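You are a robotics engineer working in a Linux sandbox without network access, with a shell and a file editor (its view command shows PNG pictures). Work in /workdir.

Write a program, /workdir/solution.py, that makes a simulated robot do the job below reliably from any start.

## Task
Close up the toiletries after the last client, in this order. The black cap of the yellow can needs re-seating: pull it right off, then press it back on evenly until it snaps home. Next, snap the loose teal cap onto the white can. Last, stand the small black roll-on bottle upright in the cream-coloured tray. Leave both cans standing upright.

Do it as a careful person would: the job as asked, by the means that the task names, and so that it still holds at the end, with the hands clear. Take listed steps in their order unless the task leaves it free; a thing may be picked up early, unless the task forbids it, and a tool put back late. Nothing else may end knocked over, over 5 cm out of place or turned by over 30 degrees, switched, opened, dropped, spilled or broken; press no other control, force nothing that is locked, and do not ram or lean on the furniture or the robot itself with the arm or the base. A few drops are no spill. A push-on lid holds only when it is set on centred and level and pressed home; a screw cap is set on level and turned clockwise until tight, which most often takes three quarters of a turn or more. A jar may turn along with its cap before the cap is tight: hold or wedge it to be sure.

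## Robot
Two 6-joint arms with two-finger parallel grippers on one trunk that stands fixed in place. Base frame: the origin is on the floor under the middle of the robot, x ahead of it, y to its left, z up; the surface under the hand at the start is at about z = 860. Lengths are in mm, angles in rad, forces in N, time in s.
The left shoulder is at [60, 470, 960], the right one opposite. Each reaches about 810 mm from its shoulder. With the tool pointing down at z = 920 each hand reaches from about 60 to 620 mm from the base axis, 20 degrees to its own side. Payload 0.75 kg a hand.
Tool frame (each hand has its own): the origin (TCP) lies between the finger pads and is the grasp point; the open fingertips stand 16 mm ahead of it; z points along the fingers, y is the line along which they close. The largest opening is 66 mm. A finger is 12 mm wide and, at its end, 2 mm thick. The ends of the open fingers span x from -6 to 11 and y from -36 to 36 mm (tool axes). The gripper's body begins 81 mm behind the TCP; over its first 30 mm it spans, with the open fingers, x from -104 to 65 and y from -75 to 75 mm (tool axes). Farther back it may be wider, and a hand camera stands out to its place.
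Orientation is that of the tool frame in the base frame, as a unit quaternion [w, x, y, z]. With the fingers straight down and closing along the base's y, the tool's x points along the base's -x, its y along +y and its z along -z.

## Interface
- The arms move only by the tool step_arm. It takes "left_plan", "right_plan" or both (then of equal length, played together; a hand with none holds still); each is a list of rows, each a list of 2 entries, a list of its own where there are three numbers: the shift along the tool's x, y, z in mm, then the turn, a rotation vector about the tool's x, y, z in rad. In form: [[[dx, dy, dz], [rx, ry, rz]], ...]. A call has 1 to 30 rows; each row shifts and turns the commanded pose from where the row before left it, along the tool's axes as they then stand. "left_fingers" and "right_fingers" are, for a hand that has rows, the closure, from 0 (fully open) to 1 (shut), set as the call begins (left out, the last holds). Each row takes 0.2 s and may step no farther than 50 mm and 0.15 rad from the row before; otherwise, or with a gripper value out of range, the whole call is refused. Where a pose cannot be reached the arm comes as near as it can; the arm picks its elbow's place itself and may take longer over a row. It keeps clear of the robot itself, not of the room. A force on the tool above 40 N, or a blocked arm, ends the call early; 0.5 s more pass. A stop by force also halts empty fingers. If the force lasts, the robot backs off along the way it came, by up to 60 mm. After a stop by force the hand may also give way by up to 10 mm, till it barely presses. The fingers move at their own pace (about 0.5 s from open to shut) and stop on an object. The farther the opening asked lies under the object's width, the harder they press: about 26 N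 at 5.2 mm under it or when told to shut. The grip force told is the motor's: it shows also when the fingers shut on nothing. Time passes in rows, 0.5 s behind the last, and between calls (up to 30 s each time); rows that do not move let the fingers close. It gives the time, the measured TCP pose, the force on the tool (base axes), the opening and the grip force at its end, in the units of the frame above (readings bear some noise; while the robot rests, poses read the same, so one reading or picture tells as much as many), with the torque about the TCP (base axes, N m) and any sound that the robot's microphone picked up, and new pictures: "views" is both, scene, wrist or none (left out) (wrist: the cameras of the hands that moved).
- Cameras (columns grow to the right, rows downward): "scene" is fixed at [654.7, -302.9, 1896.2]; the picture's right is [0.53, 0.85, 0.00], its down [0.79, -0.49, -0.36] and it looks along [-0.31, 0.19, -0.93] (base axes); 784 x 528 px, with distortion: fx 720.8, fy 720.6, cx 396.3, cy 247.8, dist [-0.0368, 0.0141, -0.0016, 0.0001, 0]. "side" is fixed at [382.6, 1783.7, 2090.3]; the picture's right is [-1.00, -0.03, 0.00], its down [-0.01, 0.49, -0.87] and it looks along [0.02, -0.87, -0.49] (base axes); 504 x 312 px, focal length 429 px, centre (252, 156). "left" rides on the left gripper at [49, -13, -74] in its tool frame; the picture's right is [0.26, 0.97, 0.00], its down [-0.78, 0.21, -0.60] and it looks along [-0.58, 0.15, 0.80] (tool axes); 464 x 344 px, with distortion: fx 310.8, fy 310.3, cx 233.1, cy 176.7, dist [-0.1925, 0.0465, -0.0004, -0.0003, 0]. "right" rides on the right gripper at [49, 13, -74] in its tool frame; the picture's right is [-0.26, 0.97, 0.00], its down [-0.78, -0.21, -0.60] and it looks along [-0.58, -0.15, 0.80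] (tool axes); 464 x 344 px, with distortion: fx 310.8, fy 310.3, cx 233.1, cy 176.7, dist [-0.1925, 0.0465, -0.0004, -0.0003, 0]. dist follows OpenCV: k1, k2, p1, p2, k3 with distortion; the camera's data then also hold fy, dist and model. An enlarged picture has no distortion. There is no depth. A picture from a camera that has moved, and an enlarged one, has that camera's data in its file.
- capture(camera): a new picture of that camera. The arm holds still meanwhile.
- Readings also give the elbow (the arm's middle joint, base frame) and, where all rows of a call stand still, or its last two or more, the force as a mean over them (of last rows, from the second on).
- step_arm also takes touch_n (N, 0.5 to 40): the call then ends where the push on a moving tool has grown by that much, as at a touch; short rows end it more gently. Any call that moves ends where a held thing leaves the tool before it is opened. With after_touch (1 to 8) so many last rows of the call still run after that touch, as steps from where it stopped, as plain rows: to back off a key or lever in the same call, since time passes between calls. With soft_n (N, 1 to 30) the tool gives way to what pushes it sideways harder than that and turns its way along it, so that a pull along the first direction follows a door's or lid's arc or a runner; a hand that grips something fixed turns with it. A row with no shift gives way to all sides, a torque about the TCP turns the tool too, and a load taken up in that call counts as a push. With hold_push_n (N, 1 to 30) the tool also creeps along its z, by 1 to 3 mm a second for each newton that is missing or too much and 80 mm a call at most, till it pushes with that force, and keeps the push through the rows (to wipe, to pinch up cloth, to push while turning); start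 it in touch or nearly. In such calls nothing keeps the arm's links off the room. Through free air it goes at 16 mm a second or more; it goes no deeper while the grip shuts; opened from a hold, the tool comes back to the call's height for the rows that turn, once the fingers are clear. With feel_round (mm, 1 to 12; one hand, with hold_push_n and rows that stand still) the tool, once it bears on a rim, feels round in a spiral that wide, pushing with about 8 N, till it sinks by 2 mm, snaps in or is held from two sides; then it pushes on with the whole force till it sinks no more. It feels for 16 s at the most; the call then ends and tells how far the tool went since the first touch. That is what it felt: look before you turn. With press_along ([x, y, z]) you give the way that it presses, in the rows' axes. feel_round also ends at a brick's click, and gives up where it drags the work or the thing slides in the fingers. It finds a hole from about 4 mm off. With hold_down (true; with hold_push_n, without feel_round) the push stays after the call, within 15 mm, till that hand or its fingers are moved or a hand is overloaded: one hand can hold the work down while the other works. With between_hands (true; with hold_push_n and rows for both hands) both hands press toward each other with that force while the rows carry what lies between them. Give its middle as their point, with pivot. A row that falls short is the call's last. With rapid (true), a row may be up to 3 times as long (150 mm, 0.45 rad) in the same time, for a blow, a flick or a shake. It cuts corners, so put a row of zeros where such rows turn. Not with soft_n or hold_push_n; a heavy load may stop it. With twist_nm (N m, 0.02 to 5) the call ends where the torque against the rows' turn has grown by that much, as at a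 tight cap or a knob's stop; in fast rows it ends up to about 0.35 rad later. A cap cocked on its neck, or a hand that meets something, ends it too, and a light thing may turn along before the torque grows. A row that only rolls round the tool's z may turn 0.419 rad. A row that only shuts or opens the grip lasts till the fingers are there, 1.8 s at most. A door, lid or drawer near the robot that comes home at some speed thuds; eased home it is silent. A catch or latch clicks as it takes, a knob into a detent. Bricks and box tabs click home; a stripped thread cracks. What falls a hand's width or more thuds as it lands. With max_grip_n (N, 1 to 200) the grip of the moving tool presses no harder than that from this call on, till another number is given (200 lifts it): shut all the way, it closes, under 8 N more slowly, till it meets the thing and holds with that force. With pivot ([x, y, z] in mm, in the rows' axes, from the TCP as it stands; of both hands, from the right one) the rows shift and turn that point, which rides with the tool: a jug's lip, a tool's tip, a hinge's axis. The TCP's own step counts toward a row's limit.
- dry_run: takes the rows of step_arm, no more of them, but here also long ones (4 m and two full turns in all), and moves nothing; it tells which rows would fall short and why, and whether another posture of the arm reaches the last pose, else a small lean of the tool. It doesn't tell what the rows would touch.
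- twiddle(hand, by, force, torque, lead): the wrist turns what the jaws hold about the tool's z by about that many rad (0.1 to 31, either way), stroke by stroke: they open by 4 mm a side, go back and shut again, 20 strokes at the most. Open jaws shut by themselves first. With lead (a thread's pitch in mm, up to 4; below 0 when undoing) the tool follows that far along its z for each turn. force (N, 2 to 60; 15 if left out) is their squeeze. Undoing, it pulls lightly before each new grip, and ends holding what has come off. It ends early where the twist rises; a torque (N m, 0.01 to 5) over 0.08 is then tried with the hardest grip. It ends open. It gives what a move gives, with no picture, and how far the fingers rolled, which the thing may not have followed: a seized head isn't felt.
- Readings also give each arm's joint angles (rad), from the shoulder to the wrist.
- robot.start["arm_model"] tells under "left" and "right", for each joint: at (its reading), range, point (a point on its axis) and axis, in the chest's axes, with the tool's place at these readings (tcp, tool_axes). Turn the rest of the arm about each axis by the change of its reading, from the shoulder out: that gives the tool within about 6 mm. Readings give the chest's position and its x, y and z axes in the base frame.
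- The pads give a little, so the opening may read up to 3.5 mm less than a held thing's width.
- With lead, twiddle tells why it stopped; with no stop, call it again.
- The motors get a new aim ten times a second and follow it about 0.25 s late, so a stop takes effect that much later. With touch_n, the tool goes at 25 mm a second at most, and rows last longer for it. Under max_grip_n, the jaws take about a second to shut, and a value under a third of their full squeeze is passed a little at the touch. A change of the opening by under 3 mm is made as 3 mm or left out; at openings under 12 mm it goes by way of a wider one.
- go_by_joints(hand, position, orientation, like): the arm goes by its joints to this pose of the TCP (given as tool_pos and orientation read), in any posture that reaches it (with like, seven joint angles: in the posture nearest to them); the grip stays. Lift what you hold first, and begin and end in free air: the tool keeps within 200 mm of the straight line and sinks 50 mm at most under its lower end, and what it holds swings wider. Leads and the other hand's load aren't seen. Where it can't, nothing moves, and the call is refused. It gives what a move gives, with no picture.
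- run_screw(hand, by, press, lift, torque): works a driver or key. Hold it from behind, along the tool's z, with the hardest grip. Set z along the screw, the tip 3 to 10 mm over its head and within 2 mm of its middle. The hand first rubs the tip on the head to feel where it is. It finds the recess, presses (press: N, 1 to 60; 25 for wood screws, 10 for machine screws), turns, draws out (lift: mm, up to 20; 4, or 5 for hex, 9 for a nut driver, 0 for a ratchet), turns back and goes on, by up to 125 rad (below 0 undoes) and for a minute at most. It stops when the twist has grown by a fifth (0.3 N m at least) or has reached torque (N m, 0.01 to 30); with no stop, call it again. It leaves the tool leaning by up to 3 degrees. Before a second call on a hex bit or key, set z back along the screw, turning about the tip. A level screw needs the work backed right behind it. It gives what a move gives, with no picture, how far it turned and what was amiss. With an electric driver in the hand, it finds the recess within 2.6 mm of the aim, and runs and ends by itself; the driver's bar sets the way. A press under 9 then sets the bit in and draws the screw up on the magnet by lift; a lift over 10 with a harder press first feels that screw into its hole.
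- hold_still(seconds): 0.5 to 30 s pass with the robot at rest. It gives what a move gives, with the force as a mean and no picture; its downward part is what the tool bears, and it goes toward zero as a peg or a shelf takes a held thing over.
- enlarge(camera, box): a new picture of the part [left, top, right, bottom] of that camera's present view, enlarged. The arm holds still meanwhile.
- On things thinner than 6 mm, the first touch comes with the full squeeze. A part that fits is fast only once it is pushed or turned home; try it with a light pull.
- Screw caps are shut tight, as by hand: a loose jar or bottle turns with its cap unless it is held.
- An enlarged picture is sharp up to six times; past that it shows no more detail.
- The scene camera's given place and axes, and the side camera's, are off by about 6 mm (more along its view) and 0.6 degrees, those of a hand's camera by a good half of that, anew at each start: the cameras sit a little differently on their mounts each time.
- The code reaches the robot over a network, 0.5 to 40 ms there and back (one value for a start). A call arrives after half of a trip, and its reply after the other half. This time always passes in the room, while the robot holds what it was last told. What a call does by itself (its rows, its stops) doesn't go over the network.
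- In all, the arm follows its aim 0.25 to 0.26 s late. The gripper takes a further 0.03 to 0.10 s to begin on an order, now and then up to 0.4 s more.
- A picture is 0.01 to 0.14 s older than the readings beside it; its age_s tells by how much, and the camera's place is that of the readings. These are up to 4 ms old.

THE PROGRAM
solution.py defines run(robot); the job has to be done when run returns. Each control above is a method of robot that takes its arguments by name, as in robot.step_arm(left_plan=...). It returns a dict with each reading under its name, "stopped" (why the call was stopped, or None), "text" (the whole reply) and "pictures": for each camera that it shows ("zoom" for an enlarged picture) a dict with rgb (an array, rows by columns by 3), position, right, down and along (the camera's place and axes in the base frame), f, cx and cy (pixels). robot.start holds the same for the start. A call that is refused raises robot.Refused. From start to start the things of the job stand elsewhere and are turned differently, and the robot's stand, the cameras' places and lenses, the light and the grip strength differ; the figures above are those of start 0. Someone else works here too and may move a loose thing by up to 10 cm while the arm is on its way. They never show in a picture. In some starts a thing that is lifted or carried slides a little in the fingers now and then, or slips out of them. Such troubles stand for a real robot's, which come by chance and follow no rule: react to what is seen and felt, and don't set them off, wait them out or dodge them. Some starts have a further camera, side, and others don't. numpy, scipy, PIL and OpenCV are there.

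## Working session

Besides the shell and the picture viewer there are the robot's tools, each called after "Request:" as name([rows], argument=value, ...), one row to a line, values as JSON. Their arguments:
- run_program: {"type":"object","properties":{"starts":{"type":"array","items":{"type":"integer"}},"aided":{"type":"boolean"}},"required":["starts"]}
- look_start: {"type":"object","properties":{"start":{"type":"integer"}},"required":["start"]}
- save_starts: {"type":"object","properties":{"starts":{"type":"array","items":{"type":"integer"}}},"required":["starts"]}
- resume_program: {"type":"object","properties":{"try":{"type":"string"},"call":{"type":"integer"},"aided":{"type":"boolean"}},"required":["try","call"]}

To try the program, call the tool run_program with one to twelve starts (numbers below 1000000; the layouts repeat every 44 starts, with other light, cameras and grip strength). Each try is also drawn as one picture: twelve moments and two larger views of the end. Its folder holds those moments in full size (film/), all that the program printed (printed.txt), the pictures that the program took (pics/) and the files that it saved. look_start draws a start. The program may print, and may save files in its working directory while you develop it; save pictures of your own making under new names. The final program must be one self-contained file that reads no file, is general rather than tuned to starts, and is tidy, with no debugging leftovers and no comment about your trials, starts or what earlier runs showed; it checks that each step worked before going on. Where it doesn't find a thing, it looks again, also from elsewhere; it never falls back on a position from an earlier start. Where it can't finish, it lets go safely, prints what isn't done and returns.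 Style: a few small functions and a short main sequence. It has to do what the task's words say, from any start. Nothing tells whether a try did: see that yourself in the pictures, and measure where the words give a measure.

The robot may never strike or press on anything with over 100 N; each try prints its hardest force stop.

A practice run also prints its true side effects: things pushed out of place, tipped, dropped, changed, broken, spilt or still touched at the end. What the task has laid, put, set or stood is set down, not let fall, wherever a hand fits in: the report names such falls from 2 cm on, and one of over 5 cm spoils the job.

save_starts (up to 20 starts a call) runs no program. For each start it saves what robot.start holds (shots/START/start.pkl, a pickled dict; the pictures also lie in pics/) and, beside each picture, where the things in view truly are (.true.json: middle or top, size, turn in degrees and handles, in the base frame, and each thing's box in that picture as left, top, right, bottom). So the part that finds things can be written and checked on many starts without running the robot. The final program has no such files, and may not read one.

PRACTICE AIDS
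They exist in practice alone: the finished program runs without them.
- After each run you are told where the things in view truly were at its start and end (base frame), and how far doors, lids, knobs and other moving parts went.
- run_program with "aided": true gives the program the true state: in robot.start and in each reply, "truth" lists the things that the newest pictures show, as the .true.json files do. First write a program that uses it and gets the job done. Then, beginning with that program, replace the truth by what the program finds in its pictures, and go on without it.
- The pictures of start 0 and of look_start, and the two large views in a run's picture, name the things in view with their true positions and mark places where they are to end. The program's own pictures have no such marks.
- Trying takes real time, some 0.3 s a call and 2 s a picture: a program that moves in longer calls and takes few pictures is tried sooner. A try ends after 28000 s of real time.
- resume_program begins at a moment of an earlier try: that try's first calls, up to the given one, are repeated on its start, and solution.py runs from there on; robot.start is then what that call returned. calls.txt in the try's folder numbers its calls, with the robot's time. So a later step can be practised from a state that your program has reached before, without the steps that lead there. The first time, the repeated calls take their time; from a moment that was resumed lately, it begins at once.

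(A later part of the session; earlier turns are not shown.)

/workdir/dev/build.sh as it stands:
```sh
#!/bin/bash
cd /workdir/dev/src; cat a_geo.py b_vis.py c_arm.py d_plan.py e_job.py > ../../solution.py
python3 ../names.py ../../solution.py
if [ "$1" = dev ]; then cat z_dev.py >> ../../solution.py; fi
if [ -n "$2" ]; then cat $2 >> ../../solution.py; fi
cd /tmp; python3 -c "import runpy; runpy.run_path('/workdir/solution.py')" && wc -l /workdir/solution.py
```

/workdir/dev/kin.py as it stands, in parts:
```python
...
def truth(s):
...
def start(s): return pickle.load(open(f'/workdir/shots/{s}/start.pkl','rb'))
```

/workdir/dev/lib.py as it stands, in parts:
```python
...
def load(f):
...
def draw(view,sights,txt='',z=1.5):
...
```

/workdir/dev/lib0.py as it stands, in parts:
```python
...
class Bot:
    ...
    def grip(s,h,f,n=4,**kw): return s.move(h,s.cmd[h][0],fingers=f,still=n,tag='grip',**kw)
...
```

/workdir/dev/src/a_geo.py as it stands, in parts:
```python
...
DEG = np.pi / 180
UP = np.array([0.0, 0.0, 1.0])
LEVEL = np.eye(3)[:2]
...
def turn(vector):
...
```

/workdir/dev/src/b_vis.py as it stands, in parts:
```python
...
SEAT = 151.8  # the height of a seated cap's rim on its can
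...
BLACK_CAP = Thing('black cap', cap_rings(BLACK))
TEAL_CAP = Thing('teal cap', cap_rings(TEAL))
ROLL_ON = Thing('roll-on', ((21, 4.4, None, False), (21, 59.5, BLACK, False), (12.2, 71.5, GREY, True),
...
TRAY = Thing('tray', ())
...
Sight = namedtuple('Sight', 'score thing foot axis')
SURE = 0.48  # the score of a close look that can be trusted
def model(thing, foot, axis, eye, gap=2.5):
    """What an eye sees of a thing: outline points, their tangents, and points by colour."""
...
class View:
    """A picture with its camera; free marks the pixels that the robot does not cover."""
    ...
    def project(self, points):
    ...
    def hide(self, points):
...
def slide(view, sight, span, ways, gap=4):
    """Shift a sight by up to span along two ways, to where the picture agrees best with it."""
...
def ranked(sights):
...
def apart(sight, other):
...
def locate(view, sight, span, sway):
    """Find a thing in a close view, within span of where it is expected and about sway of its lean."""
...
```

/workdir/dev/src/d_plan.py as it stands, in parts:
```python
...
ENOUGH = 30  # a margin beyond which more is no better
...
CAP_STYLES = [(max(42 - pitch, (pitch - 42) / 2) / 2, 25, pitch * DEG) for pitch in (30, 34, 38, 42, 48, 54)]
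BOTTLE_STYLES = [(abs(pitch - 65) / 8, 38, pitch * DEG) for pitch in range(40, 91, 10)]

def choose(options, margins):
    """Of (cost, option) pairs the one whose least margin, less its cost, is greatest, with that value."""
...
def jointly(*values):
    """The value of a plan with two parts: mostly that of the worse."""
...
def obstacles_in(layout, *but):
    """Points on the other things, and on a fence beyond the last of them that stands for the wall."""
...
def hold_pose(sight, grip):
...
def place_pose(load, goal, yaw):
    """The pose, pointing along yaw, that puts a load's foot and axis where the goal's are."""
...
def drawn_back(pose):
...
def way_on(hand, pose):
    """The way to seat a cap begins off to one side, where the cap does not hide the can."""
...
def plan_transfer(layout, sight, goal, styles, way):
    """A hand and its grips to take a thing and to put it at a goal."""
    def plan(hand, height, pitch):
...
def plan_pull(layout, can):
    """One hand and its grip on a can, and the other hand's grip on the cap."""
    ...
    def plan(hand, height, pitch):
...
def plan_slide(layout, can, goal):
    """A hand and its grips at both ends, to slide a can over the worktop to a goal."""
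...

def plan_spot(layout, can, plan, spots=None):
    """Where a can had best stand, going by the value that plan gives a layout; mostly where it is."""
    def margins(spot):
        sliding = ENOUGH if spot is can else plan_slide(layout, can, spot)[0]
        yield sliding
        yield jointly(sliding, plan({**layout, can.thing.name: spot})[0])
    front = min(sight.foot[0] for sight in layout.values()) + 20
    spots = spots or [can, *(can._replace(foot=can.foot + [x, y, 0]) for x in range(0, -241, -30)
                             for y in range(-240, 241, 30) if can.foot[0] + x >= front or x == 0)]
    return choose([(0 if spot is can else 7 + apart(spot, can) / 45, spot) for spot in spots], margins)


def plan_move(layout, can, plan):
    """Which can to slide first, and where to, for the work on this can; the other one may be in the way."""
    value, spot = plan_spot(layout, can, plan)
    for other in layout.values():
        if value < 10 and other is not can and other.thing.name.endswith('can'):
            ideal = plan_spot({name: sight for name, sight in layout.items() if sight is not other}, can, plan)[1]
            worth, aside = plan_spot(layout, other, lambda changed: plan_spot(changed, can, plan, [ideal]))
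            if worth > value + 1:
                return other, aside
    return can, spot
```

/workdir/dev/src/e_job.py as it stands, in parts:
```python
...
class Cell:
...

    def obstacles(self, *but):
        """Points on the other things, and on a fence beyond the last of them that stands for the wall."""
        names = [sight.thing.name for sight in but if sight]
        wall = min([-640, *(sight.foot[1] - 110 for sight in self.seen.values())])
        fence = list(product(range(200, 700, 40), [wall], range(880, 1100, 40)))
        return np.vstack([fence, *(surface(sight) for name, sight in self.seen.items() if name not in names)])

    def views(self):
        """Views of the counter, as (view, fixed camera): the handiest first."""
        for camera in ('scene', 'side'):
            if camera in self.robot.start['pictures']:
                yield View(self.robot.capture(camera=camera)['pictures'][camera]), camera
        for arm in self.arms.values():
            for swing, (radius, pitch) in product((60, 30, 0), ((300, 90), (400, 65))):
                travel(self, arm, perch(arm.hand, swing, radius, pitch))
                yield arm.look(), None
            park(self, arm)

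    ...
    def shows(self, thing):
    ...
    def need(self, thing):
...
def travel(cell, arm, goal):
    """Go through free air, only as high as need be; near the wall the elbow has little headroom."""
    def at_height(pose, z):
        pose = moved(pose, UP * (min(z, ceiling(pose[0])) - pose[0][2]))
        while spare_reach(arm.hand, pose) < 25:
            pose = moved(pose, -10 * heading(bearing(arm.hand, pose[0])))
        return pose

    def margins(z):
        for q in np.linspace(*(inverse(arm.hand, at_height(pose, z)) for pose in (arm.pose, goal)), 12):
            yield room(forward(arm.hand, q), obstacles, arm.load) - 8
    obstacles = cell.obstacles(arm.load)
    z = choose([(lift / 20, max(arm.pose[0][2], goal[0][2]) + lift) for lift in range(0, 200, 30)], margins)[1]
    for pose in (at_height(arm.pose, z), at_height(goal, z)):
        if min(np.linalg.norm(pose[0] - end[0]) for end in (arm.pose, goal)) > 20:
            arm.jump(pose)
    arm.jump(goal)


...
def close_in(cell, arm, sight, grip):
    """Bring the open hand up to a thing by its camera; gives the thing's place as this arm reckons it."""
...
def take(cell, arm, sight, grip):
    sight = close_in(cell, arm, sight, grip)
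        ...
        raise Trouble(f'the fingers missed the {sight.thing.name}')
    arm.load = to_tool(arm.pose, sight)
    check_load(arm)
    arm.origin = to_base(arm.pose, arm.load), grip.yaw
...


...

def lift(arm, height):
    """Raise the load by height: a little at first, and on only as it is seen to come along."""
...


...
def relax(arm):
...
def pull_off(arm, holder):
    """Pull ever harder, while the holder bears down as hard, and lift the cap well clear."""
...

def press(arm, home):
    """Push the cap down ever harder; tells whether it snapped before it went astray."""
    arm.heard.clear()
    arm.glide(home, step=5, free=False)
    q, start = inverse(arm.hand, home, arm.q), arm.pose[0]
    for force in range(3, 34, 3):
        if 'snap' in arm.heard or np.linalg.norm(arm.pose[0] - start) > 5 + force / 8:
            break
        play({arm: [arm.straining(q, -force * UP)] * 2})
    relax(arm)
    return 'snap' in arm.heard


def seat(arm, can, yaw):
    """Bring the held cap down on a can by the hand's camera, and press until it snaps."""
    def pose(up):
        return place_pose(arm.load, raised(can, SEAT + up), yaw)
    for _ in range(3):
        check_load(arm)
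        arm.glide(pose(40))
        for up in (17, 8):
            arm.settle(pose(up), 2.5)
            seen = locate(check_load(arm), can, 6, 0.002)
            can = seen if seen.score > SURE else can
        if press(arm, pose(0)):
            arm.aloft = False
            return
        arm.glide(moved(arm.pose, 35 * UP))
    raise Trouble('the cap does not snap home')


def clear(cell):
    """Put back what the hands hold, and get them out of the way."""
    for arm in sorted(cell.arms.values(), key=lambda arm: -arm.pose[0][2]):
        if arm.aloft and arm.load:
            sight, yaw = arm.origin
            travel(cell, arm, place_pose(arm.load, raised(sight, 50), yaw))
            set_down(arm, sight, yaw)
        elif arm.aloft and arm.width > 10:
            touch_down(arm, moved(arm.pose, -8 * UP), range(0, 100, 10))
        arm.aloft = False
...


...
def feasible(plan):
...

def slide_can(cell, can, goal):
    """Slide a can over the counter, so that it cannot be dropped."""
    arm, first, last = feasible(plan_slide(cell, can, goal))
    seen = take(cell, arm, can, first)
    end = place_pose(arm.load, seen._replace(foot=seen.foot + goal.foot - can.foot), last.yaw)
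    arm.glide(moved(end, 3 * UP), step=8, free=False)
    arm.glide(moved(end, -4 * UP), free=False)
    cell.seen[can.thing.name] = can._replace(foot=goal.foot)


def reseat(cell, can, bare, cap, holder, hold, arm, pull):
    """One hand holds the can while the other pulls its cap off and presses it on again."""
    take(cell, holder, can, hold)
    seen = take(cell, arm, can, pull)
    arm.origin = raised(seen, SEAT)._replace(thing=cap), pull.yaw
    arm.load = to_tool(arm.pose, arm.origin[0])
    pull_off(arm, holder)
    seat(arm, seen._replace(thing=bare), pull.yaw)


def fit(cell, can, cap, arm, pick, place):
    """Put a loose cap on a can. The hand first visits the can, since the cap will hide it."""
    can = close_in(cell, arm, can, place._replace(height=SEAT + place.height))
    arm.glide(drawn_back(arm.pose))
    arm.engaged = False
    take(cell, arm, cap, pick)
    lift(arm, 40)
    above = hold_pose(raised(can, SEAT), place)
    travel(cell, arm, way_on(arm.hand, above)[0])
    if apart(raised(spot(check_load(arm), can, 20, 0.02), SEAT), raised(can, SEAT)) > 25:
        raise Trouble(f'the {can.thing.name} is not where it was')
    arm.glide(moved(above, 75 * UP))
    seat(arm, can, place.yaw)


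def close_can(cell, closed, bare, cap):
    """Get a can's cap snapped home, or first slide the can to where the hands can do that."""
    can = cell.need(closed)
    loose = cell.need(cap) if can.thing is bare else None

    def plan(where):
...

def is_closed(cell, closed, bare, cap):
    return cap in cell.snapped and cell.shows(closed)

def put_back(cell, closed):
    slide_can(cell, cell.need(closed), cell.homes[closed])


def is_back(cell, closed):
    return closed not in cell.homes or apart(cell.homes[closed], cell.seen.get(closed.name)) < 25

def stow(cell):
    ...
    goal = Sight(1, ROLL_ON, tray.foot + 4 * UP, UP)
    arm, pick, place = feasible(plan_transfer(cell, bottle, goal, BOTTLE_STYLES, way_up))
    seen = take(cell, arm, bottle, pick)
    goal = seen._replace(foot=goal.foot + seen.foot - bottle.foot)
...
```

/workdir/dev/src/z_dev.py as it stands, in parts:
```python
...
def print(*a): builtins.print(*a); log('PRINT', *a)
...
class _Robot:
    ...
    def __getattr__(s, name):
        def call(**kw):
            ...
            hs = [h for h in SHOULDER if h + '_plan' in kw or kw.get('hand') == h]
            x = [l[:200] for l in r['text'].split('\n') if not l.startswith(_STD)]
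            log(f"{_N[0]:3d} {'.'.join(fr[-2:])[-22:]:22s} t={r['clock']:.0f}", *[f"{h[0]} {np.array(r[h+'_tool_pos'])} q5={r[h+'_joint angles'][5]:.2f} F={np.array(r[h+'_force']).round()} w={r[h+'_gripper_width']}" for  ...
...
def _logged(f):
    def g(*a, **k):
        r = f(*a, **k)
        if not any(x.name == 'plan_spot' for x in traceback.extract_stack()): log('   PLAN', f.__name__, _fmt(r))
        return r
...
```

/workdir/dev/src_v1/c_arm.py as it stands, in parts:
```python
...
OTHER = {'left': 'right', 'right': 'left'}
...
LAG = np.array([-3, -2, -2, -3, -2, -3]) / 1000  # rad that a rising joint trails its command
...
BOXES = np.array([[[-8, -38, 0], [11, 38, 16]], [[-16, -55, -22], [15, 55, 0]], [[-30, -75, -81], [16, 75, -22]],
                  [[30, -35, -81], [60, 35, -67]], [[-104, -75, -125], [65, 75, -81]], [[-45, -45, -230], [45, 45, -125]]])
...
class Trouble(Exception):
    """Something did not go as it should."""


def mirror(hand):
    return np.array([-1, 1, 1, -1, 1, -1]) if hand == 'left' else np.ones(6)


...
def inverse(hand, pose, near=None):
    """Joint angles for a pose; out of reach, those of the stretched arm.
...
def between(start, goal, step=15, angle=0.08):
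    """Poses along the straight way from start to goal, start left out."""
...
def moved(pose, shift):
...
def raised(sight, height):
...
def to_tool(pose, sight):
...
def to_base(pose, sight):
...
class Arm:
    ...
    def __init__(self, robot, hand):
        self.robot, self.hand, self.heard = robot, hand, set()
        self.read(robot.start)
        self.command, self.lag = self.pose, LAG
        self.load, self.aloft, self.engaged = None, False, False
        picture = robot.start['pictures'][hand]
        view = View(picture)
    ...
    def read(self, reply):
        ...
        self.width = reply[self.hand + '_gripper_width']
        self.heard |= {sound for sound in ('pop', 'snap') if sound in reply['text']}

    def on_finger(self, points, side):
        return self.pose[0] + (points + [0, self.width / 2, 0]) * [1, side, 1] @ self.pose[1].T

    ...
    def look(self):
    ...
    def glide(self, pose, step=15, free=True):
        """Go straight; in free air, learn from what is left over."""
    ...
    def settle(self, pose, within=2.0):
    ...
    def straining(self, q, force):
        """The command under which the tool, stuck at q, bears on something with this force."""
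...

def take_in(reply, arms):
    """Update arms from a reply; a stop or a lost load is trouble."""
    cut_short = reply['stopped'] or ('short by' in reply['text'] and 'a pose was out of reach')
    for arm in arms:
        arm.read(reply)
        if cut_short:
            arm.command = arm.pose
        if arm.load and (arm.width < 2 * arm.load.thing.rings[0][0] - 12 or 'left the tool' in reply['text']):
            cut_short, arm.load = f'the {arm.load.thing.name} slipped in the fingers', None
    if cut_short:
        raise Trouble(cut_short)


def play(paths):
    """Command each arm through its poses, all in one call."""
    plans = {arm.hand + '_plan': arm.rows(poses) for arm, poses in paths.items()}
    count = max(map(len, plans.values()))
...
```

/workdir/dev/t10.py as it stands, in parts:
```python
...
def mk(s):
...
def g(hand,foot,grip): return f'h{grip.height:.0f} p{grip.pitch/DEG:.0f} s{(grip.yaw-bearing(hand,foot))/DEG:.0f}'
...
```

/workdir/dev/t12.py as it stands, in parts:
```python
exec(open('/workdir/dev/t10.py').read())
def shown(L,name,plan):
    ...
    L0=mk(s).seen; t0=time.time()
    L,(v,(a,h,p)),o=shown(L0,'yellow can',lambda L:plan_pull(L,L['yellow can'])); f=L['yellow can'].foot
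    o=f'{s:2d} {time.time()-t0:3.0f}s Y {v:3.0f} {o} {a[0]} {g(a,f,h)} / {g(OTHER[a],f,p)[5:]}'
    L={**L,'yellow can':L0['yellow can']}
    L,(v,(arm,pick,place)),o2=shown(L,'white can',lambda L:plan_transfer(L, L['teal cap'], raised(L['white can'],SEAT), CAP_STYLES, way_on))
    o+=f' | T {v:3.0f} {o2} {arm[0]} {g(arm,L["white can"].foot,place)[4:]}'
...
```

```bash
cd /workdir; cat /tmp/p0.txt | tail -1; python3 - <<'E'
import sys; sys.path.insert(0,'dev')
from kin import truth
import json,glob
T=truth(20)
print(T['wax tin'] if 'wax tin' in T else list(T))
seen=set()
for f in glob.glob('shots/20/pics/*.true.json'):
    for t in json.load(open(f))['things']:
        if 'centre' in t and (t['name'],tuple(t['centre'])) not in seen:
            seen.add((t['name'],tuple(t['centre']))); print(t['name'],t['centre'],t.get('size'),t.get('yaw'),t.get('foot_top_z'))
E
```

```text
42 38s Y 25 (v0 -3; w[ 0. 90.] 23 l h120 p12 s0) l h100 p18 s10 / p42 s20 | T 27 l p42 s0 back 28 | R 28 p70 38s
['mousse can', 'dry shampoo can', 'roll on bottle', 'bath sponge', 'dry shampoo cap', 'mousse cap']
mousse can [663.0, 47.0, 950.0] [50.0, 50.0, 180.0] -26.0 [860.0, 1040.0]
dry shampoo can [650.0, 158.0, 950.0] [50.0, 50.0, 180.0] -116.0 [860.0, 1040.0]
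roll on bottle [409.0, -408.0, 904.0] [42.0, 42.0, 88.0] 127.0 [860.0, 948.0]
bath sponge [500.0, -450.0, 876.0] None None None
dry shampoo cap [490.0, 230.0, 884.0] [58.0, 58.0, 49.0] -90.0 [860.0, 909.0]
mousse cap [663.0, 47.0, 1035.0] [58.0, 58.0, 49.0] -26.0 [1011.0, 1060.0]
```

```bash
cd /workdir; cat > dev/t18.py <<'E'
exec(open('/workdir/dev/t10.py').read())
txt=open('/tmp/p0.txt').read()+open('/tmp/p1.txt').read(); ims=[]
for s in map(int,sys.argv[1:]):
    v=View(start(s)['pictures']['scene']); L=mk(s).seen
    X,Y=np.meshgrid(np.arange(330,830,1.25),np.arange(-250,350,1.25)[::-1])
    uv=v.project(np.stack([X,Y,0*X+860],-1)).astype(np.float32)
    im=cv2.remap(v.picture['rgb'][:,:,::-1],uv,None,cv2.INTER_LINEAR)
    P=lambda p:(int((p[0]-330)/1.25),int((350-p[1])/1.25))
    line=[l for l in txt.split('\n') if l.split()[:1]==[str(s)]][0]
    pos={'y':L['yellow can'].foot[:2],'w':L['white can'].foot[:2]}
    for m in re.finditer(r'([yw])\[(.*?)\]',line):
        a=pos[m[1]]; b=a+np.array(m[2].split(),float); pos[m[1]]=b
        cv2.circle(im,P(a),20,(0,255,0),1); cv2.circle(im,P(b),20,(0,0,255),1); cv2.line(im,P(a),P(b),(0,0,255),1)
    cv2.putText(im,str(s),(5,25),0,0.9,(0,255,255),2); ims.append(im)
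cv2.imwrite('/tmp/m.png',np.vstack([np.hstack(ims[i:i+4]) for i in range(0,len(ims),4)]))
E
python3 dev/t18.py 20 42 34 12 18 33 7 35
```

```text
(no output)
```

View /tmp/m.png

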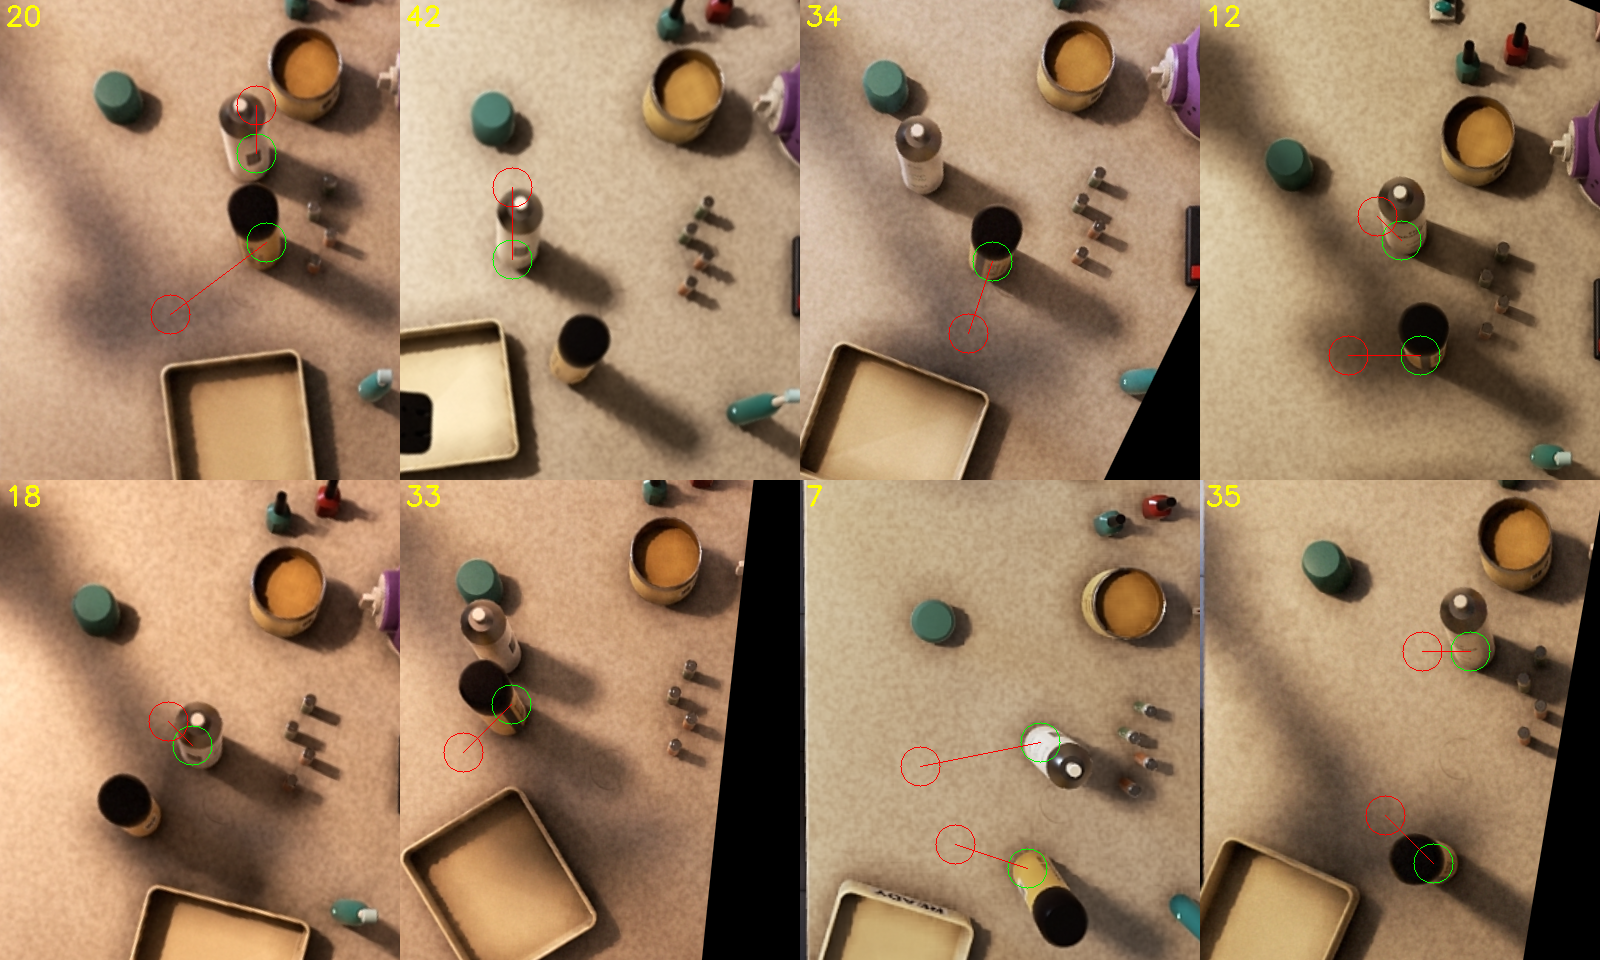

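```bash
cd /workdir/dev/src; python3 - <<'E'
s=open('d_plan.py').read()
a=s.index('def plan_spot'); b=s.index('def plan_move')
s=s[:a]+'''def cans_in(layout):
    return [sight for sight in layout.values() if sight.thing.name.endswith('can')]


def free_spots(layout, can):
    """Places to slide a can to: short of the worktop's edge, and in front of whatever stands behind the cans."""
    front = min(can.foot[0], 20 + min(sight.foot[0] for sight in layout.values()))
    back = max(sight.foot[0] for sight in cans_in(layout))
    return [can._replace(foot=can.foot + [x, y, 0]) for x in range(0, -241, -30) for y in range(-240, 241, 30)
            if front <= can.foot[0] + x <= back - abs(y) / 2]


def plan_spot(layout, can, plan, spots):
    """Which of these spots a can had best be slid to, going by the value that plan gives a layout; mostly none."""
    def margins(spot):
        sliding = ENOUGH if spot is can else plan_slide(layout, can, spot)[0]
        yield sliding
        yield jointly(sliding, plan({**layout, can.thing.name: spot})[0])
    return choose([(0, can), *((7 + apart(spot, can) / 45, spot) for spot in spots)], margins)


def plan_move(layout, can, plan):
    """Which can to slide where, before the work on this can; the other one may be in the way."""
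    spots = free_spots(layout, can)
    value, spot = plan_spot(layout, can, plan, spots)
    for other in cans_in(layout):
        if value < 10 and other is not can:
            ideal = plan_spot({name: sight for name, sight in layout.items() if sight is not other}, can, plan, spots)[1]
            worth, aside = plan_spot(layout, other, lambda cleared: plan_spot(cleared, can, plan, [ideal]), free_spots(layout, other))
            if worth > value + 1:
                return other, aside
    return can, spot
'''
open('d_plan.py','w').write(s)
E
cd /workdir; cat > dev/t12.py <<'E'
exec(open('/workdir/dev/t10.py').read())
def cyl(c,r,h): return np.array([[c[0]+r*np.cos(a),c[1]+r*np.sin(a),860+z] for a in np.arange(0,6.28,0.3) for z in np.linspace(0,h,int(h/15)+2)])
def clutter(L):
    t=L['teal cap'].foot[:2]
    return np.vstack([cyl(t+o,r,h) for o,r,h in (((230,20),46,70),((240,-142),8,50),((240,-206),8,50),((260,-110),8,50),((260,-174),8,50),((300,-360),16,222),((210,120),16,70),((270,140),16,70),((190,220),30,26),((10,-680),50,32))])
G=[]
def gap(poses,load=None):
    for pose in poses:
        local=(C-pose[0])@pose[1]; d=np.linalg.norm(np.maximum(BOXES[:,:1]-local,local-BOXES[:,1:]).clip(0),axis=2).min(0)
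        if load: d=np.minimum(d,np.linalg.norm((C-to_base(pose,load).foot)[:,:2],axis=1)-25)
        G.append((d.min(),(C[d.argmin()]-L0['teal cap'].foot)[:2]))
def at(h,s,grip,way): p=hold_pose(s,grip); gap([p,drawn_back(p),*way(h,p)])
def shown(L,name,plan):
    o=''
    for _ in range(4):
        can,spot=plan_move(L,L[name],plan)
        if spot is can: return L,plan(L),o
        w,(a,g1,g2)=plan_slide(L,can,spot); o+=f'(v0 {plan(L)[0]:.0f}; {can.thing.name[0]}{(spot.foot-can.foot)[:2]} {w:.0f} {a[0]} {g(a,can.foot,g1)})'
        at(a,can,g1,way_in); at(a,spot,g2,way_in); p=hold_pose(can,g1); gap(between(p,hold_pose(spot,g2)),to_tool(p,can))
        L={**L,can.thing.name:spot}
    return L,plan(L),o+'LOOP'
def worst():
    d,w=min(G,key=lambda t:t[0]); G.clear(); return f' !!{d:.0f}{w}' if d<25 else ''
for s in (range(int(sys.argv[1]),44,2) if len(sys.argv)==2 else map(int,sys.argv[2:])):
    L0=mk(s).seen; t0=time.time(); C=clutter(L0)
    L,(v,(a,h,p)),o=shown(L0,'yellow can',lambda L:plan_pull(L,L['yellow can'])); f=L['yellow can'].foot
    at(a,L['yellow can'],h,way_in); at(OTHER[a],L['yellow can'],p,way_off)
    o=f'{s:2d} Y {v:3.0f} {o} {a[0]} {g(a,f,h)} / {g(OTHER[a],f,p)[5:]}'+worst()
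    L={**L,'yellow can':L0['yellow can']}
    L,(v,(arm,pick,place)),o2=shown(L,'white can',lambda L:plan_transfer(L, L['teal cap'], raised(L['white can'],SEAT), CAP_STYLES, way_on))
    at(arm,L['teal cap'],pick,way_in); at(arm,raised(L['white can'],SEAT),place,way_on)
    o+=f' | T {v:3.0f} {o2} {arm[0]} {g(arm,L["white can"].foot,place)[4:]}'+worst()
    if L['white can'] is not L0['white can']: o+=f' back {plan_slide(L,L["white can"],L0["white can"])[0]:.0f}'
    bottle, tray = L0['roll-on'], L0['tray']; goal = bottle._replace(foot=tray.foot + 4 * UP)
    v,(arm,pick,place)=plan_transfer(L0, bottle, goal, BOTTLE_STYLES, way_up)
    at(arm,bottle,pick,way_in); at(arm,goal,place,way_up)
    o+=f' | R {v:3.0f} p{pick.pitch/DEG:.0f}{worst()} {time.time()-t0:3.0f}s'
    print(re.sub(' +',' ',o),flush=True)
E
python3 dev/t12.py 0 > /tmp/p0.txt 2>&1 & python3 dev/t12.py 1 > /tmp/p1.txt 2>&1; wait; sort -n /tmp/p0.txt /tmp/p1.txt | grep -E '!!|v0|Error|line'
```

```text
 0 Y 21 l h120 p6 s10 / p42 s20 | T 27 l p42 s0 | R 27 p80 !!3[ 41. -641.] 3s
 1 Y 24 l h120 p6 s10 / p42 s20 | T 27 l p42 s0 | R 27 p70 !!13[ -1. -631.] 1s
 2 Y 30 (v0 19; y[-60. 0.] 29 r h100 p18 s0) l h100 p12 s10 / p42 s0 | T 27 l p42 s0 | R 28 p80 1s
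 3 Y 29 l h100 p12 s10 / p42 s0 | T 27 l p42 s0 | R 25 p90 !!7[ 14. -630.] 1s
 4 Y 30 r h100 p12 s0 / p42 s0 | T 22 l p38 s-20 | R 28 p80 !!23[ -39. -673.] 0s
 5 Y 30 (v0 19; y[-60. 30.] 28 r h120 p12 s0) l h100 p12 s-10 / p42 s0 | T 25 l p42 s0 | R 27 p70 6s
 6 Y 22 l h100 p12 s0 / p30 s10 | T 27 l p42 s0 | R 24 p80 !!18[ -1. -631.] 1s
 7 Y 30 (v0 -29; y[-90. 30.] 28 r h120 p12 s0) l h100 p12 s-20 / p42 s0 | T 27 (v0 -22; w[-150. -30.] 27 l h120 p6 s0) l p42 s0 back 27 | R 28 p80 29s
 9 Y 30 (v0 -13; y[-150. -30.] 28 r h120 p12 s0) l h100 p12 s10 / p42 s0 | T 27 l p42 s0 | R 28 p80 13s
10 Y 29 (v0 -0; y[-60. -30.] 28 r h120 p12 s0) l h100 p6 s0 / p42 s0 | T 27 l p42 s0 | R 27 p80 5s
11 Y 29 l h100 p6 s0 / p42 s0 | T 27 l p42 s0 | R 26 p80 !!2[ -39. -673.] 0s
12 Y 30 (v0 -8; y[-90. 0.] 30 r h100 p12 s0) l h100 p12 s-10 / p42 s0 | T 27 (v0 15; w[-30. 30.] 28 l h120 p12 s0) l p42 s0 back 28 | R 25 p80 11s
13 Y 30 (v0 -8; y[-90. 0.] 26 r h100 p12 s20) l h100 p12 s10 / p42 s0 | T 26 l p42 s-20 | R 29 p70 8s
16 Y 27 l h100 p12 s20 / p42 s20 | T 27 l p42 s0 | R 25 p90 !!6[ -27. -646.] 1s
17 Y 24 l h100 p12 s-10 / p34 s0 | T 27 l p42 s0 | R 7 p60 !!0[ 28. -633.] 1s
18 Y 27 l h100 p12 s20 / p42 s20 | T 27 (v0 13; w[-30. 30.] 27 l h120 p12 s-10) l p42 s0 back 27 | R 28 p70 10s
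19 Y 30 l h100 p12 s10 / p42 s0 | T 27 l p42 s0 | R 28 p80 !!16[ -39. -688.] 0s
20 Y 30 (v0 -38; w[-60. 90.] 28 l h120 p12 s0)(v0 -38; y[-120. -90.] 29 l h100 p6 s0) l h100 p12 s-10 / p42 s0 | T 27 l p42 s0 back 28 | R 21 p60 !!21[ -39. -673.] 78s
21 Y 29 (v0 -11; y[-150. 0.] 28 r h120 p12 s0) l h100 p12 s10 / p42 s0 | T 28 r p42 s0 | R 26 p80 !!11[ -35. -659.] 13s
22 Y 29 l h100 p18 s-20 / p42 s0 | T 27 l p42 s0 | R 23 p80 !!1[ -15. -637.] 0s
23 Y 23 (v0 -36; y[-180. 120.] 27 r h120 p12 s0) l h100 p12 s50 / p42 s40 | T 27 l p42 s0 | R 25 p80 !!17[ -27. -646.] 51s
25 Y 25 l h100 p12 s30 / p42 s30 | T 27 l p42 s0 | R 23 p80 !!0[ 14. -630.] 1s
28 Y 30 (v0 -11; y[-180. -30.] 21 r h120 p12 s40) l h100 p12 s0 / p42 s0 | T 27 l p42 s0 | R 28 p80 19s
30 Y 27 r h100 p12 s0 / p38 s0 | T 27 l p42 s0 | R 28 p80 !!18[ -39. -673.] 1s
31 Y 25 r h100 p18 s10 / p38 s10 | T 27 l p42 s0 | R 24 p90 !!19[ 14. -630.] 1s
32 Y 27 (v0 9; y[-60. 30.] 28 r h120 p12 s0) l h120 p12 s10 / p42 s10 | T 27 l p42 s0 | R 28 p80 26s
33 Y 30 (v0 -5; y[-60. -60.] 27 r h120 p12 s10) l h100 p12 s0 / p42 s0 | T 26 l p42 s-20 | R 28 p80 !!9[ -39. -688.] 4s
34 Y 27 (v0 -5; y[-60. -60.] 27 r h120 p12 s-10) l h100 p12 s20 / p42 s20 | T 27 l p42 s0 | R 28 p80 !!7[ -39. -688.] 15s
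35 Y 30 (v0 -30; y[-60. 60.] 28 r h120 p12 s0) l h100 p12 s-20 / p42 s0 | T 27 (v0 5; w[-60. 0.] 27 l h120 p12 s-10) l p42 s0 back 27 | R 27 p80 !!22[ -39. -673.] 17s
36 Y 29 (v0 -40; y[-150. 90.] 28 r h120 p12 s0) l h100 p12 s20 / p42 s10 | T 23 l p38 s0 | R 28 p80 !!2[ 41. -641.] 22s
37 Y 29 (v0 -22; y[-90. -30.] 28 r h100 p12 s-10) l h100 p12 s0 / p42 s10 | T 22 l p38 s0 | R 17 p60 !!21[ -39. -673.] 9s
38 Y 30 r h100 p12 s-10 / p42 s0 | T 27 l p42 s0 | R 27 p80 !!15[ -27. -646.] 0s
39 Y 30 (v0 3; y[-60. 0.] 28 r h120 p12 s0) l h100 p12 s0 / p42 s0 | T 24 l p42 s0 | R 27 p70 !!2[ -15. -637.] 4s
40 Y 30 (v0 12; y[-90. -30.] 28 r h120 p12 s0) l h100 p12 s10 / p42 s0 | T 27 l p42 s0 | R 28 p80 7s
41 Y 29 (v0 14; y[-210. 30.] 28 r h120 p12 s0) l h100 p6 s20 / p42 s0 | T 27 l p42 s0 | R 29 p70 !!3[ -1. -631.] 28s
42 Y 25 (v0 -3; w[ 0. 90.] 23 l h120 p12 s0) l h100 p18 s10 / p42 s20 | T 27 l p42 s0 back 28 | R 28 p70 !!14[ -15. -637.] 35s
```

```bash
cd /workdir; cat > dev/t19.py <<'E'
exec(open('/workdir/dev/lib.py').read())
A=np.array([[-0.26,0.97,0],[-0.78,-0.21,-0.6],[-0.58,-0.15,0.8]]); u,_,w=np.linalg.svd(A); A=u@w
ims=[]
for f in ('20/v18','20/v20','20/v26','23/v15','23/v18','23/v20'):
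    v,s,span,sway=load(f'runs/023_start{f}.pkl'); R=v.axes.T@A; p=v.eye-R@[49,13,-74]; L=to_tool((p,R),s); t0=time.time()
    rs=[locate(v,to_base((p,R@turn([0,a*DEG,0])),L),20,0.06) for a in (0,10,-10,20,-20,30,-30)]
    b=ranked(rs)[0]; print(f,s.thing.name,[f'{r.score:.2f}' for r in rs],'tilt',np.arccos(b.axis[2])/DEG,to_tool((p,R),b).foot,L.foot,time.time()-t0)
    ims.append(draw(v,[b,s],f,1))
cv2.imwrite('/tmp/m.png',np.vstack([np.hstack(ims[:3]),np.hstack(ims[3:])]))
E
python3 dev/t19.py
```

```text
20/v18 black cap ['0.46', '0.45', '0.76', '0.45', '0.68', '0.45', '0.63'] tilt 14.737219210815333 [21.6  2.2 12.6] [23.   2.   7.9] 3.027438163757324
20/v20 black cap ['0.48', '0.44', '0.77', '0.45', '0.69', '0.46', '0.64'] tilt 15.224058180073518 [21.7  2.2 12.6] [23.   2.   7.9] 2.6683080196380615
20/v26 black cap ['0.53', '0.47', '0.55', '0.47', '0.78', '0.44', '0.78'] tilt 23.42711181982884 [19.4  2.2 15.5] [26.4  3.3 12.1] 2.045799493789673
23/v15 black cap ['0.73', '0.73', '0.43', '0.49', '0.50', '0.43', '0.49'] tilt 3.7697588800645936 [24.   2.3  8.5] [23.9  2.4 10.6] 2.0771007537841797
23/v18 black cap ['0.46', '0.46', '0.42', '0.49', '0.40', '0.63', '0.41'] tilt 27.19670425885671 [19.1  1.8 -0.9] [24.   2.3  8.5] 2.1977808475494385
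23/v20 black cap ['0.51', '0.46', '0.40', '0.47', '0.35', '0.63', '0.41'] tilt 25.617184362252143 [19.2  1.9 -0.8] [24.   2.3  8.5] 2.2362818717956543
```

View /tmp/m.png

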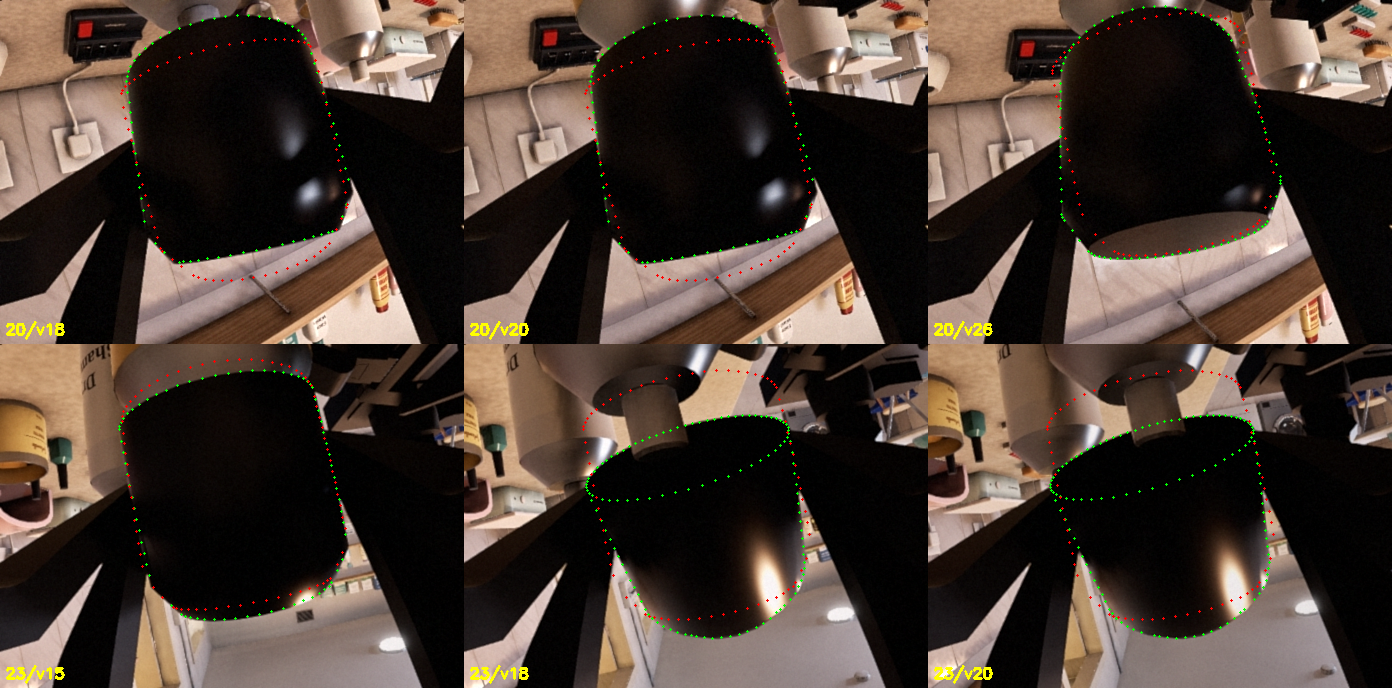

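```bash
cd /workdir/dev/src; python3 - <<'E'
def sub(s,a,b,n=1):
    assert s.count(a)>=1,(a,s.count(a)); return s.replace(a,b)
def cut(s,a,b,new):
    i=s.index(a); j=s.index(b,i); return s[:i]+new+s[j:]
s=open('d_plan.py').read()
s=sub(s,'(abs(pitch - 65) / 8, 38,','(abs(pitch - 65) / 8, 42,')
open('d_plan.py','w').write(s)

s=open('c_arm.py').read()
s=sub(s,'''    """Something did not go as it should."""
''','''    """Something did not go as it should."""


class Halted(Trouble):
    """A move was cut short."""
''')
s=cut(s,'def take_in','def play','''def take_in(reply, arms):
    """Update arms from a reply; a lost load or a stop is trouble."""
    cut_short = reply['stopped'] or ('short by' in reply['text'] and 'a pose was out of reach')
    for arm in arms:
        arm.read(reply)
        if cut_short:
            arm.command = arm.pose
    for arm in arms:
        if arm.load and (arm.width < 2 * arm.load.thing.rings[0][0] - 12 or 'left the tool' in reply['text']):
            name, arm.load = arm.load.thing.name, None
            raise Trouble(f'the {name} slipped in the fingers')
    if cut_short:
        raise Halted(cut_short)


''')
s=sub(s,'''        self.heard |= {sound for sound in ('pop', 'snap') if sound in reply['text']}
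''','''        self.heard |= {sound for sound in ('pop', 'snap') if sound in reply['text']}
        if 'snap' in reply['text']:
            self.aloft = False
''')
s=sub(s,'''        self.read(robot.start)
        self.command, self.lag = self.pose, LAG
        self.load, self.aloft, self.engaged = None, False, False
''','''        self.load, self.origin, self.aloft, self.engaged = None, None, False, False
        self.read(robot.start)
        self.command, self.lag = self.pose, LAG
''')
open('c_arm.py','w').write(s)

s=open('e_job.py').read()
s=cut(s,'    def obstacles(self','    def views','')
s=sub(s,'cell.obstacles(arm.load)','obstacles_in(cell.seen, arm.load)')
s=sub(s,'arm.load) - 8','arm.load) - 12')
s=cut(s,'    arm.load = to_tool(arm.pose, sight)\n    check_load','def lift','''    arm.load, arm.origin = to_tool(arm.pose, sight), (sight, grip.yaw)
    return sight


def check_load(arm):
    """See how the load lies in the fingers now; gives the view with the load blanked out."""
    view, (p, R) = arm.look(), arm.pose
    seen = locate(view, to_base(arm.pose, arm.load), 4, 0.02)
    for swing in (0, 10, -10, 20, -20, 30, -30):
        if seen.score < 0.58:
            seen = ranked([seen, locate(view, to_base((p, R @ turn([0, swing * DEG, 0])), arm.load), 24, 0.06)])[0]
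    if seen.score > SURE:
        arm.load = to_tool(arm.pose, seen)
    view.hide(model(*to_base(arm.pose, arm.load)[1:], view.eye)[0])
    return view


''')
s=cut(s,'def press','def clear','''def press(arm, home):
    """Push the cap down ever harder; tells whether it snapped before it went astray."""
    arm.glide(home, step=5, free=False)
    q, start = inverse(arm.hand, home, arm.q), arm.pose[0]
    for force in range(3, 31, 3):
        if 'snap' in arm.heard or np.linalg.norm(arm.pose[0] - start) > 5 + force / 8:
            break
        try:
            play({arm: [arm.straining(q, -force * UP)] * 2})
        except Halted:
            q = arm.q
    relax(arm)
    return 'snap' in arm.heard


def glimpse(view, can):
    """A can's place, brought up to date if enough of it shows beside the cap."""
    if view.shows(view.project(model(*can[1:], view.eye)[0])).sum() < 20:
        return can
    seen = locate(view, can, 6, 0.002)
    return seen if seen.score > SURE else can


def seat(arm, can, yaw):
    """Bring the held cap down on a can by the hand's camera, and press until it snaps."""
    def pose(up):
        return place_pose(arm.load, raised(can, SEAT + up), yaw)
    arm.heard.clear()
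    for _ in range(3):
        check_load(arm)
        arm.glide(pose(40))
        for up in (14, 7):
            arm.settle(pose(up), 2.5)
            can = glimpse(check_load(arm), can)
        if press(arm, pose(0)):
            return
        arm.glide(moved(arm.pose, 35 * UP))
    raise Trouble('the cap does not snap home')


''')
s=cut(s,'def slide_can','def is_closed','''def slide_can(cell, can, goal):
    """Slide a can over the worktop, so that it cannot be dropped."""
    hand, first, last = feasible(plan_slide(cell.seen, can, goal))
    arm = cell.arms[hand]
    cell.homes.setdefault(can.thing.name, can)
    seen = take(cell, arm, can, first)
    end = place_pose(arm.load, seen._replace(foot=seen.foot + goal.foot - can.foot), last.yaw)
    arm.glide(moved(end, 3 * UP), step=8, free=False)
    arm.glide(moved(end, -4 * UP), free=False)
    cell.seen[can.thing.name] = can._replace(foot=goal.foot)


def reseat(cell, can, bare, cap, hand, hold, pull):
    """One hand holds the can while the other pulls its cap off and presses it on again."""
    holder, arm = cell.arms[hand], cell.arms[OTHER[hand]]
    take(cell, holder, can, hold)
    take(cell, arm, can, pull)
    check_load(arm)
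    can = to_base(arm.pose, arm.load)
    arm.origin = raised(can, SEAT)._replace(thing=cap), pull.yaw
    arm.load = to_tool(arm.pose, arm.origin[0])
    pull_off(arm, holder)
    seat(arm, can._replace(thing=bare), pull.yaw)


def fit(cell, can, cap, hand, pick, place):
    """Put a loose cap on a can. The hand first visits the can, since the cap will hide it."""
    arm = cell.arms[hand]
    can = close_in(cell, arm, can, place._replace(height=SEAT + place.height))
    arm.glide(drawn_back(arm.pose))
    arm.engaged = False
    take(cell, arm, cap, pick)
    lift(arm, 40)
    above = hold_pose(raised(can, SEAT), place)
    travel(cell, arm, way_on(hand, above)[0])
    if apart(raised(spot(check_load(arm), can, 20, 0.02), SEAT), raised(can, SEAT)) > 25:
        raise Trouble(f'the {can.thing.name} is not where it was')
    arm.glide(moved(above, 75 * UP))
    seat(arm, can, place.yaw)


def close_can(cell, closed, bare, cap):
    """Get a can's cap snapped home, or first slide a can so that the hands can do that."""
    can = cell.need(closed)
    loose = cell.need(cap) if can.thing is bare else None

    def plan(layout):
        if loose:
            return plan_transfer(layout, loose, raised(layout[closed.name], SEAT), CAP_STYLES, way_on)
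        return plan_pull(layout, layout[closed.name])
    start, goal = plan_move(cell.seen, can, plan)
    if goal is not start:
        return slide_can(cell, start, goal)
    if loose:
        fit(cell, can, loose, *feasible(plan(cell.seen)))
    else:
        reseat(cell, can, bare, cap, *feasible(plan(cell.seen)))
    cell.snapped.add(cap)


''')
s=sub(s,'cell.homes[closed])\n\n\ndef is_back','cell.homes[closed.name])\n\n\ndef is_back')
s=sub(s,'return closed not in cell.homes or apart(cell.homes[closed], cell.seen.get(closed.name)) < 25','return closed.name not in cell.homes or apart(cell.homes[closed.name], cell.seen.get(closed.name)) < 25')
s=sub(s,'''    arm, pick, place = feasible(plan_transfer(cell, bottle, goal, BOTTLE_STYLES, way_up))
''','''    hand, pick, place = feasible(plan_transfer(cell.seen, bottle, goal, BOTTLE_STYLES, way_up))
    arm = cell.arms[hand]
''')
open('e_job.py','w').write(s)
s=open('z_dev.py').read()
s=sub(s,"x.name == 'plan_spot'","x.name == 'plan_move'")
s=sub(s,"if not l.startswith(_STD)]","if not l.startswith(_STD + ('stops so far',))]")
open('z_dev.py','w').write(s)
E
cd /workdir; dev/build.sh dev; grep -h TRAY runs/023*/out.txt; cat > dev/t20.py <<'E'
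exec(open('/workdir/dev/lib.py').read())
ims=[]
for f in sorted(glob.glob('runs/023*/tray*.pkl'))[:12]:
    pic,beige,free,foot,axis=pickle.load(open(f,'rb')); v=View(pic,beige); v.free=free
    t=Sight(0,TRAY,foot,axis); s=slide(v,t,60,LEVEL)
    im=draw(v,[s,t],f'{f[9:-4]} {s.score:.2f}',0.85); ims.append(im)
cv2.imwrite('/tmp/m.png',np.vstack([np.hstack(ims[i:i+4]) for i in range(0,12,4)]))
E
python3 dev/t20.py
```

```text
undefined: [] unused: []
1205 /workdir/solution.py
      TRAY s=0.05 d=[  2.9 -48.1   0. ]
      TRAY s=0.05 d=[-53.2 -28.    0. ]
      TRAY s=0.10 d=[-27.9 -16.9   0. ]
      TRAY s=0.04 d=[ 3.2 -7.   0. ]
      TRAY s=0.06 d=[ 14.6 -16.2   0. ]
      TRAY s=0.03 d=[10.2 -6.3  0. ]
      TRAY s=0.09 d=[-45.7 -15.8   0. ]
      TRAY s=0.03 d=[-6.6  2.5  0. ]
      TRAY s=0.08 d=[-21.4  -5.3   0. ]
      TRAY s=0.05 d=[-1.6 -3.2  0. ]
      TRAY s=0.11 d=[-29.7 -13.    0. ]
      TRAY s=0.06 d=[-70.4 -29.8   0. ]
      TRAY s=0.07 d=[-37.2 -50.3   0. ]
      TRAY s=0.03 d=[ 4.5 -4.5  0. ]
      TRAY s=0.08 d=[-13.9   7.5   0. ]
      TRAY s=0.05 d=[0.8 2.6 0. ]
```

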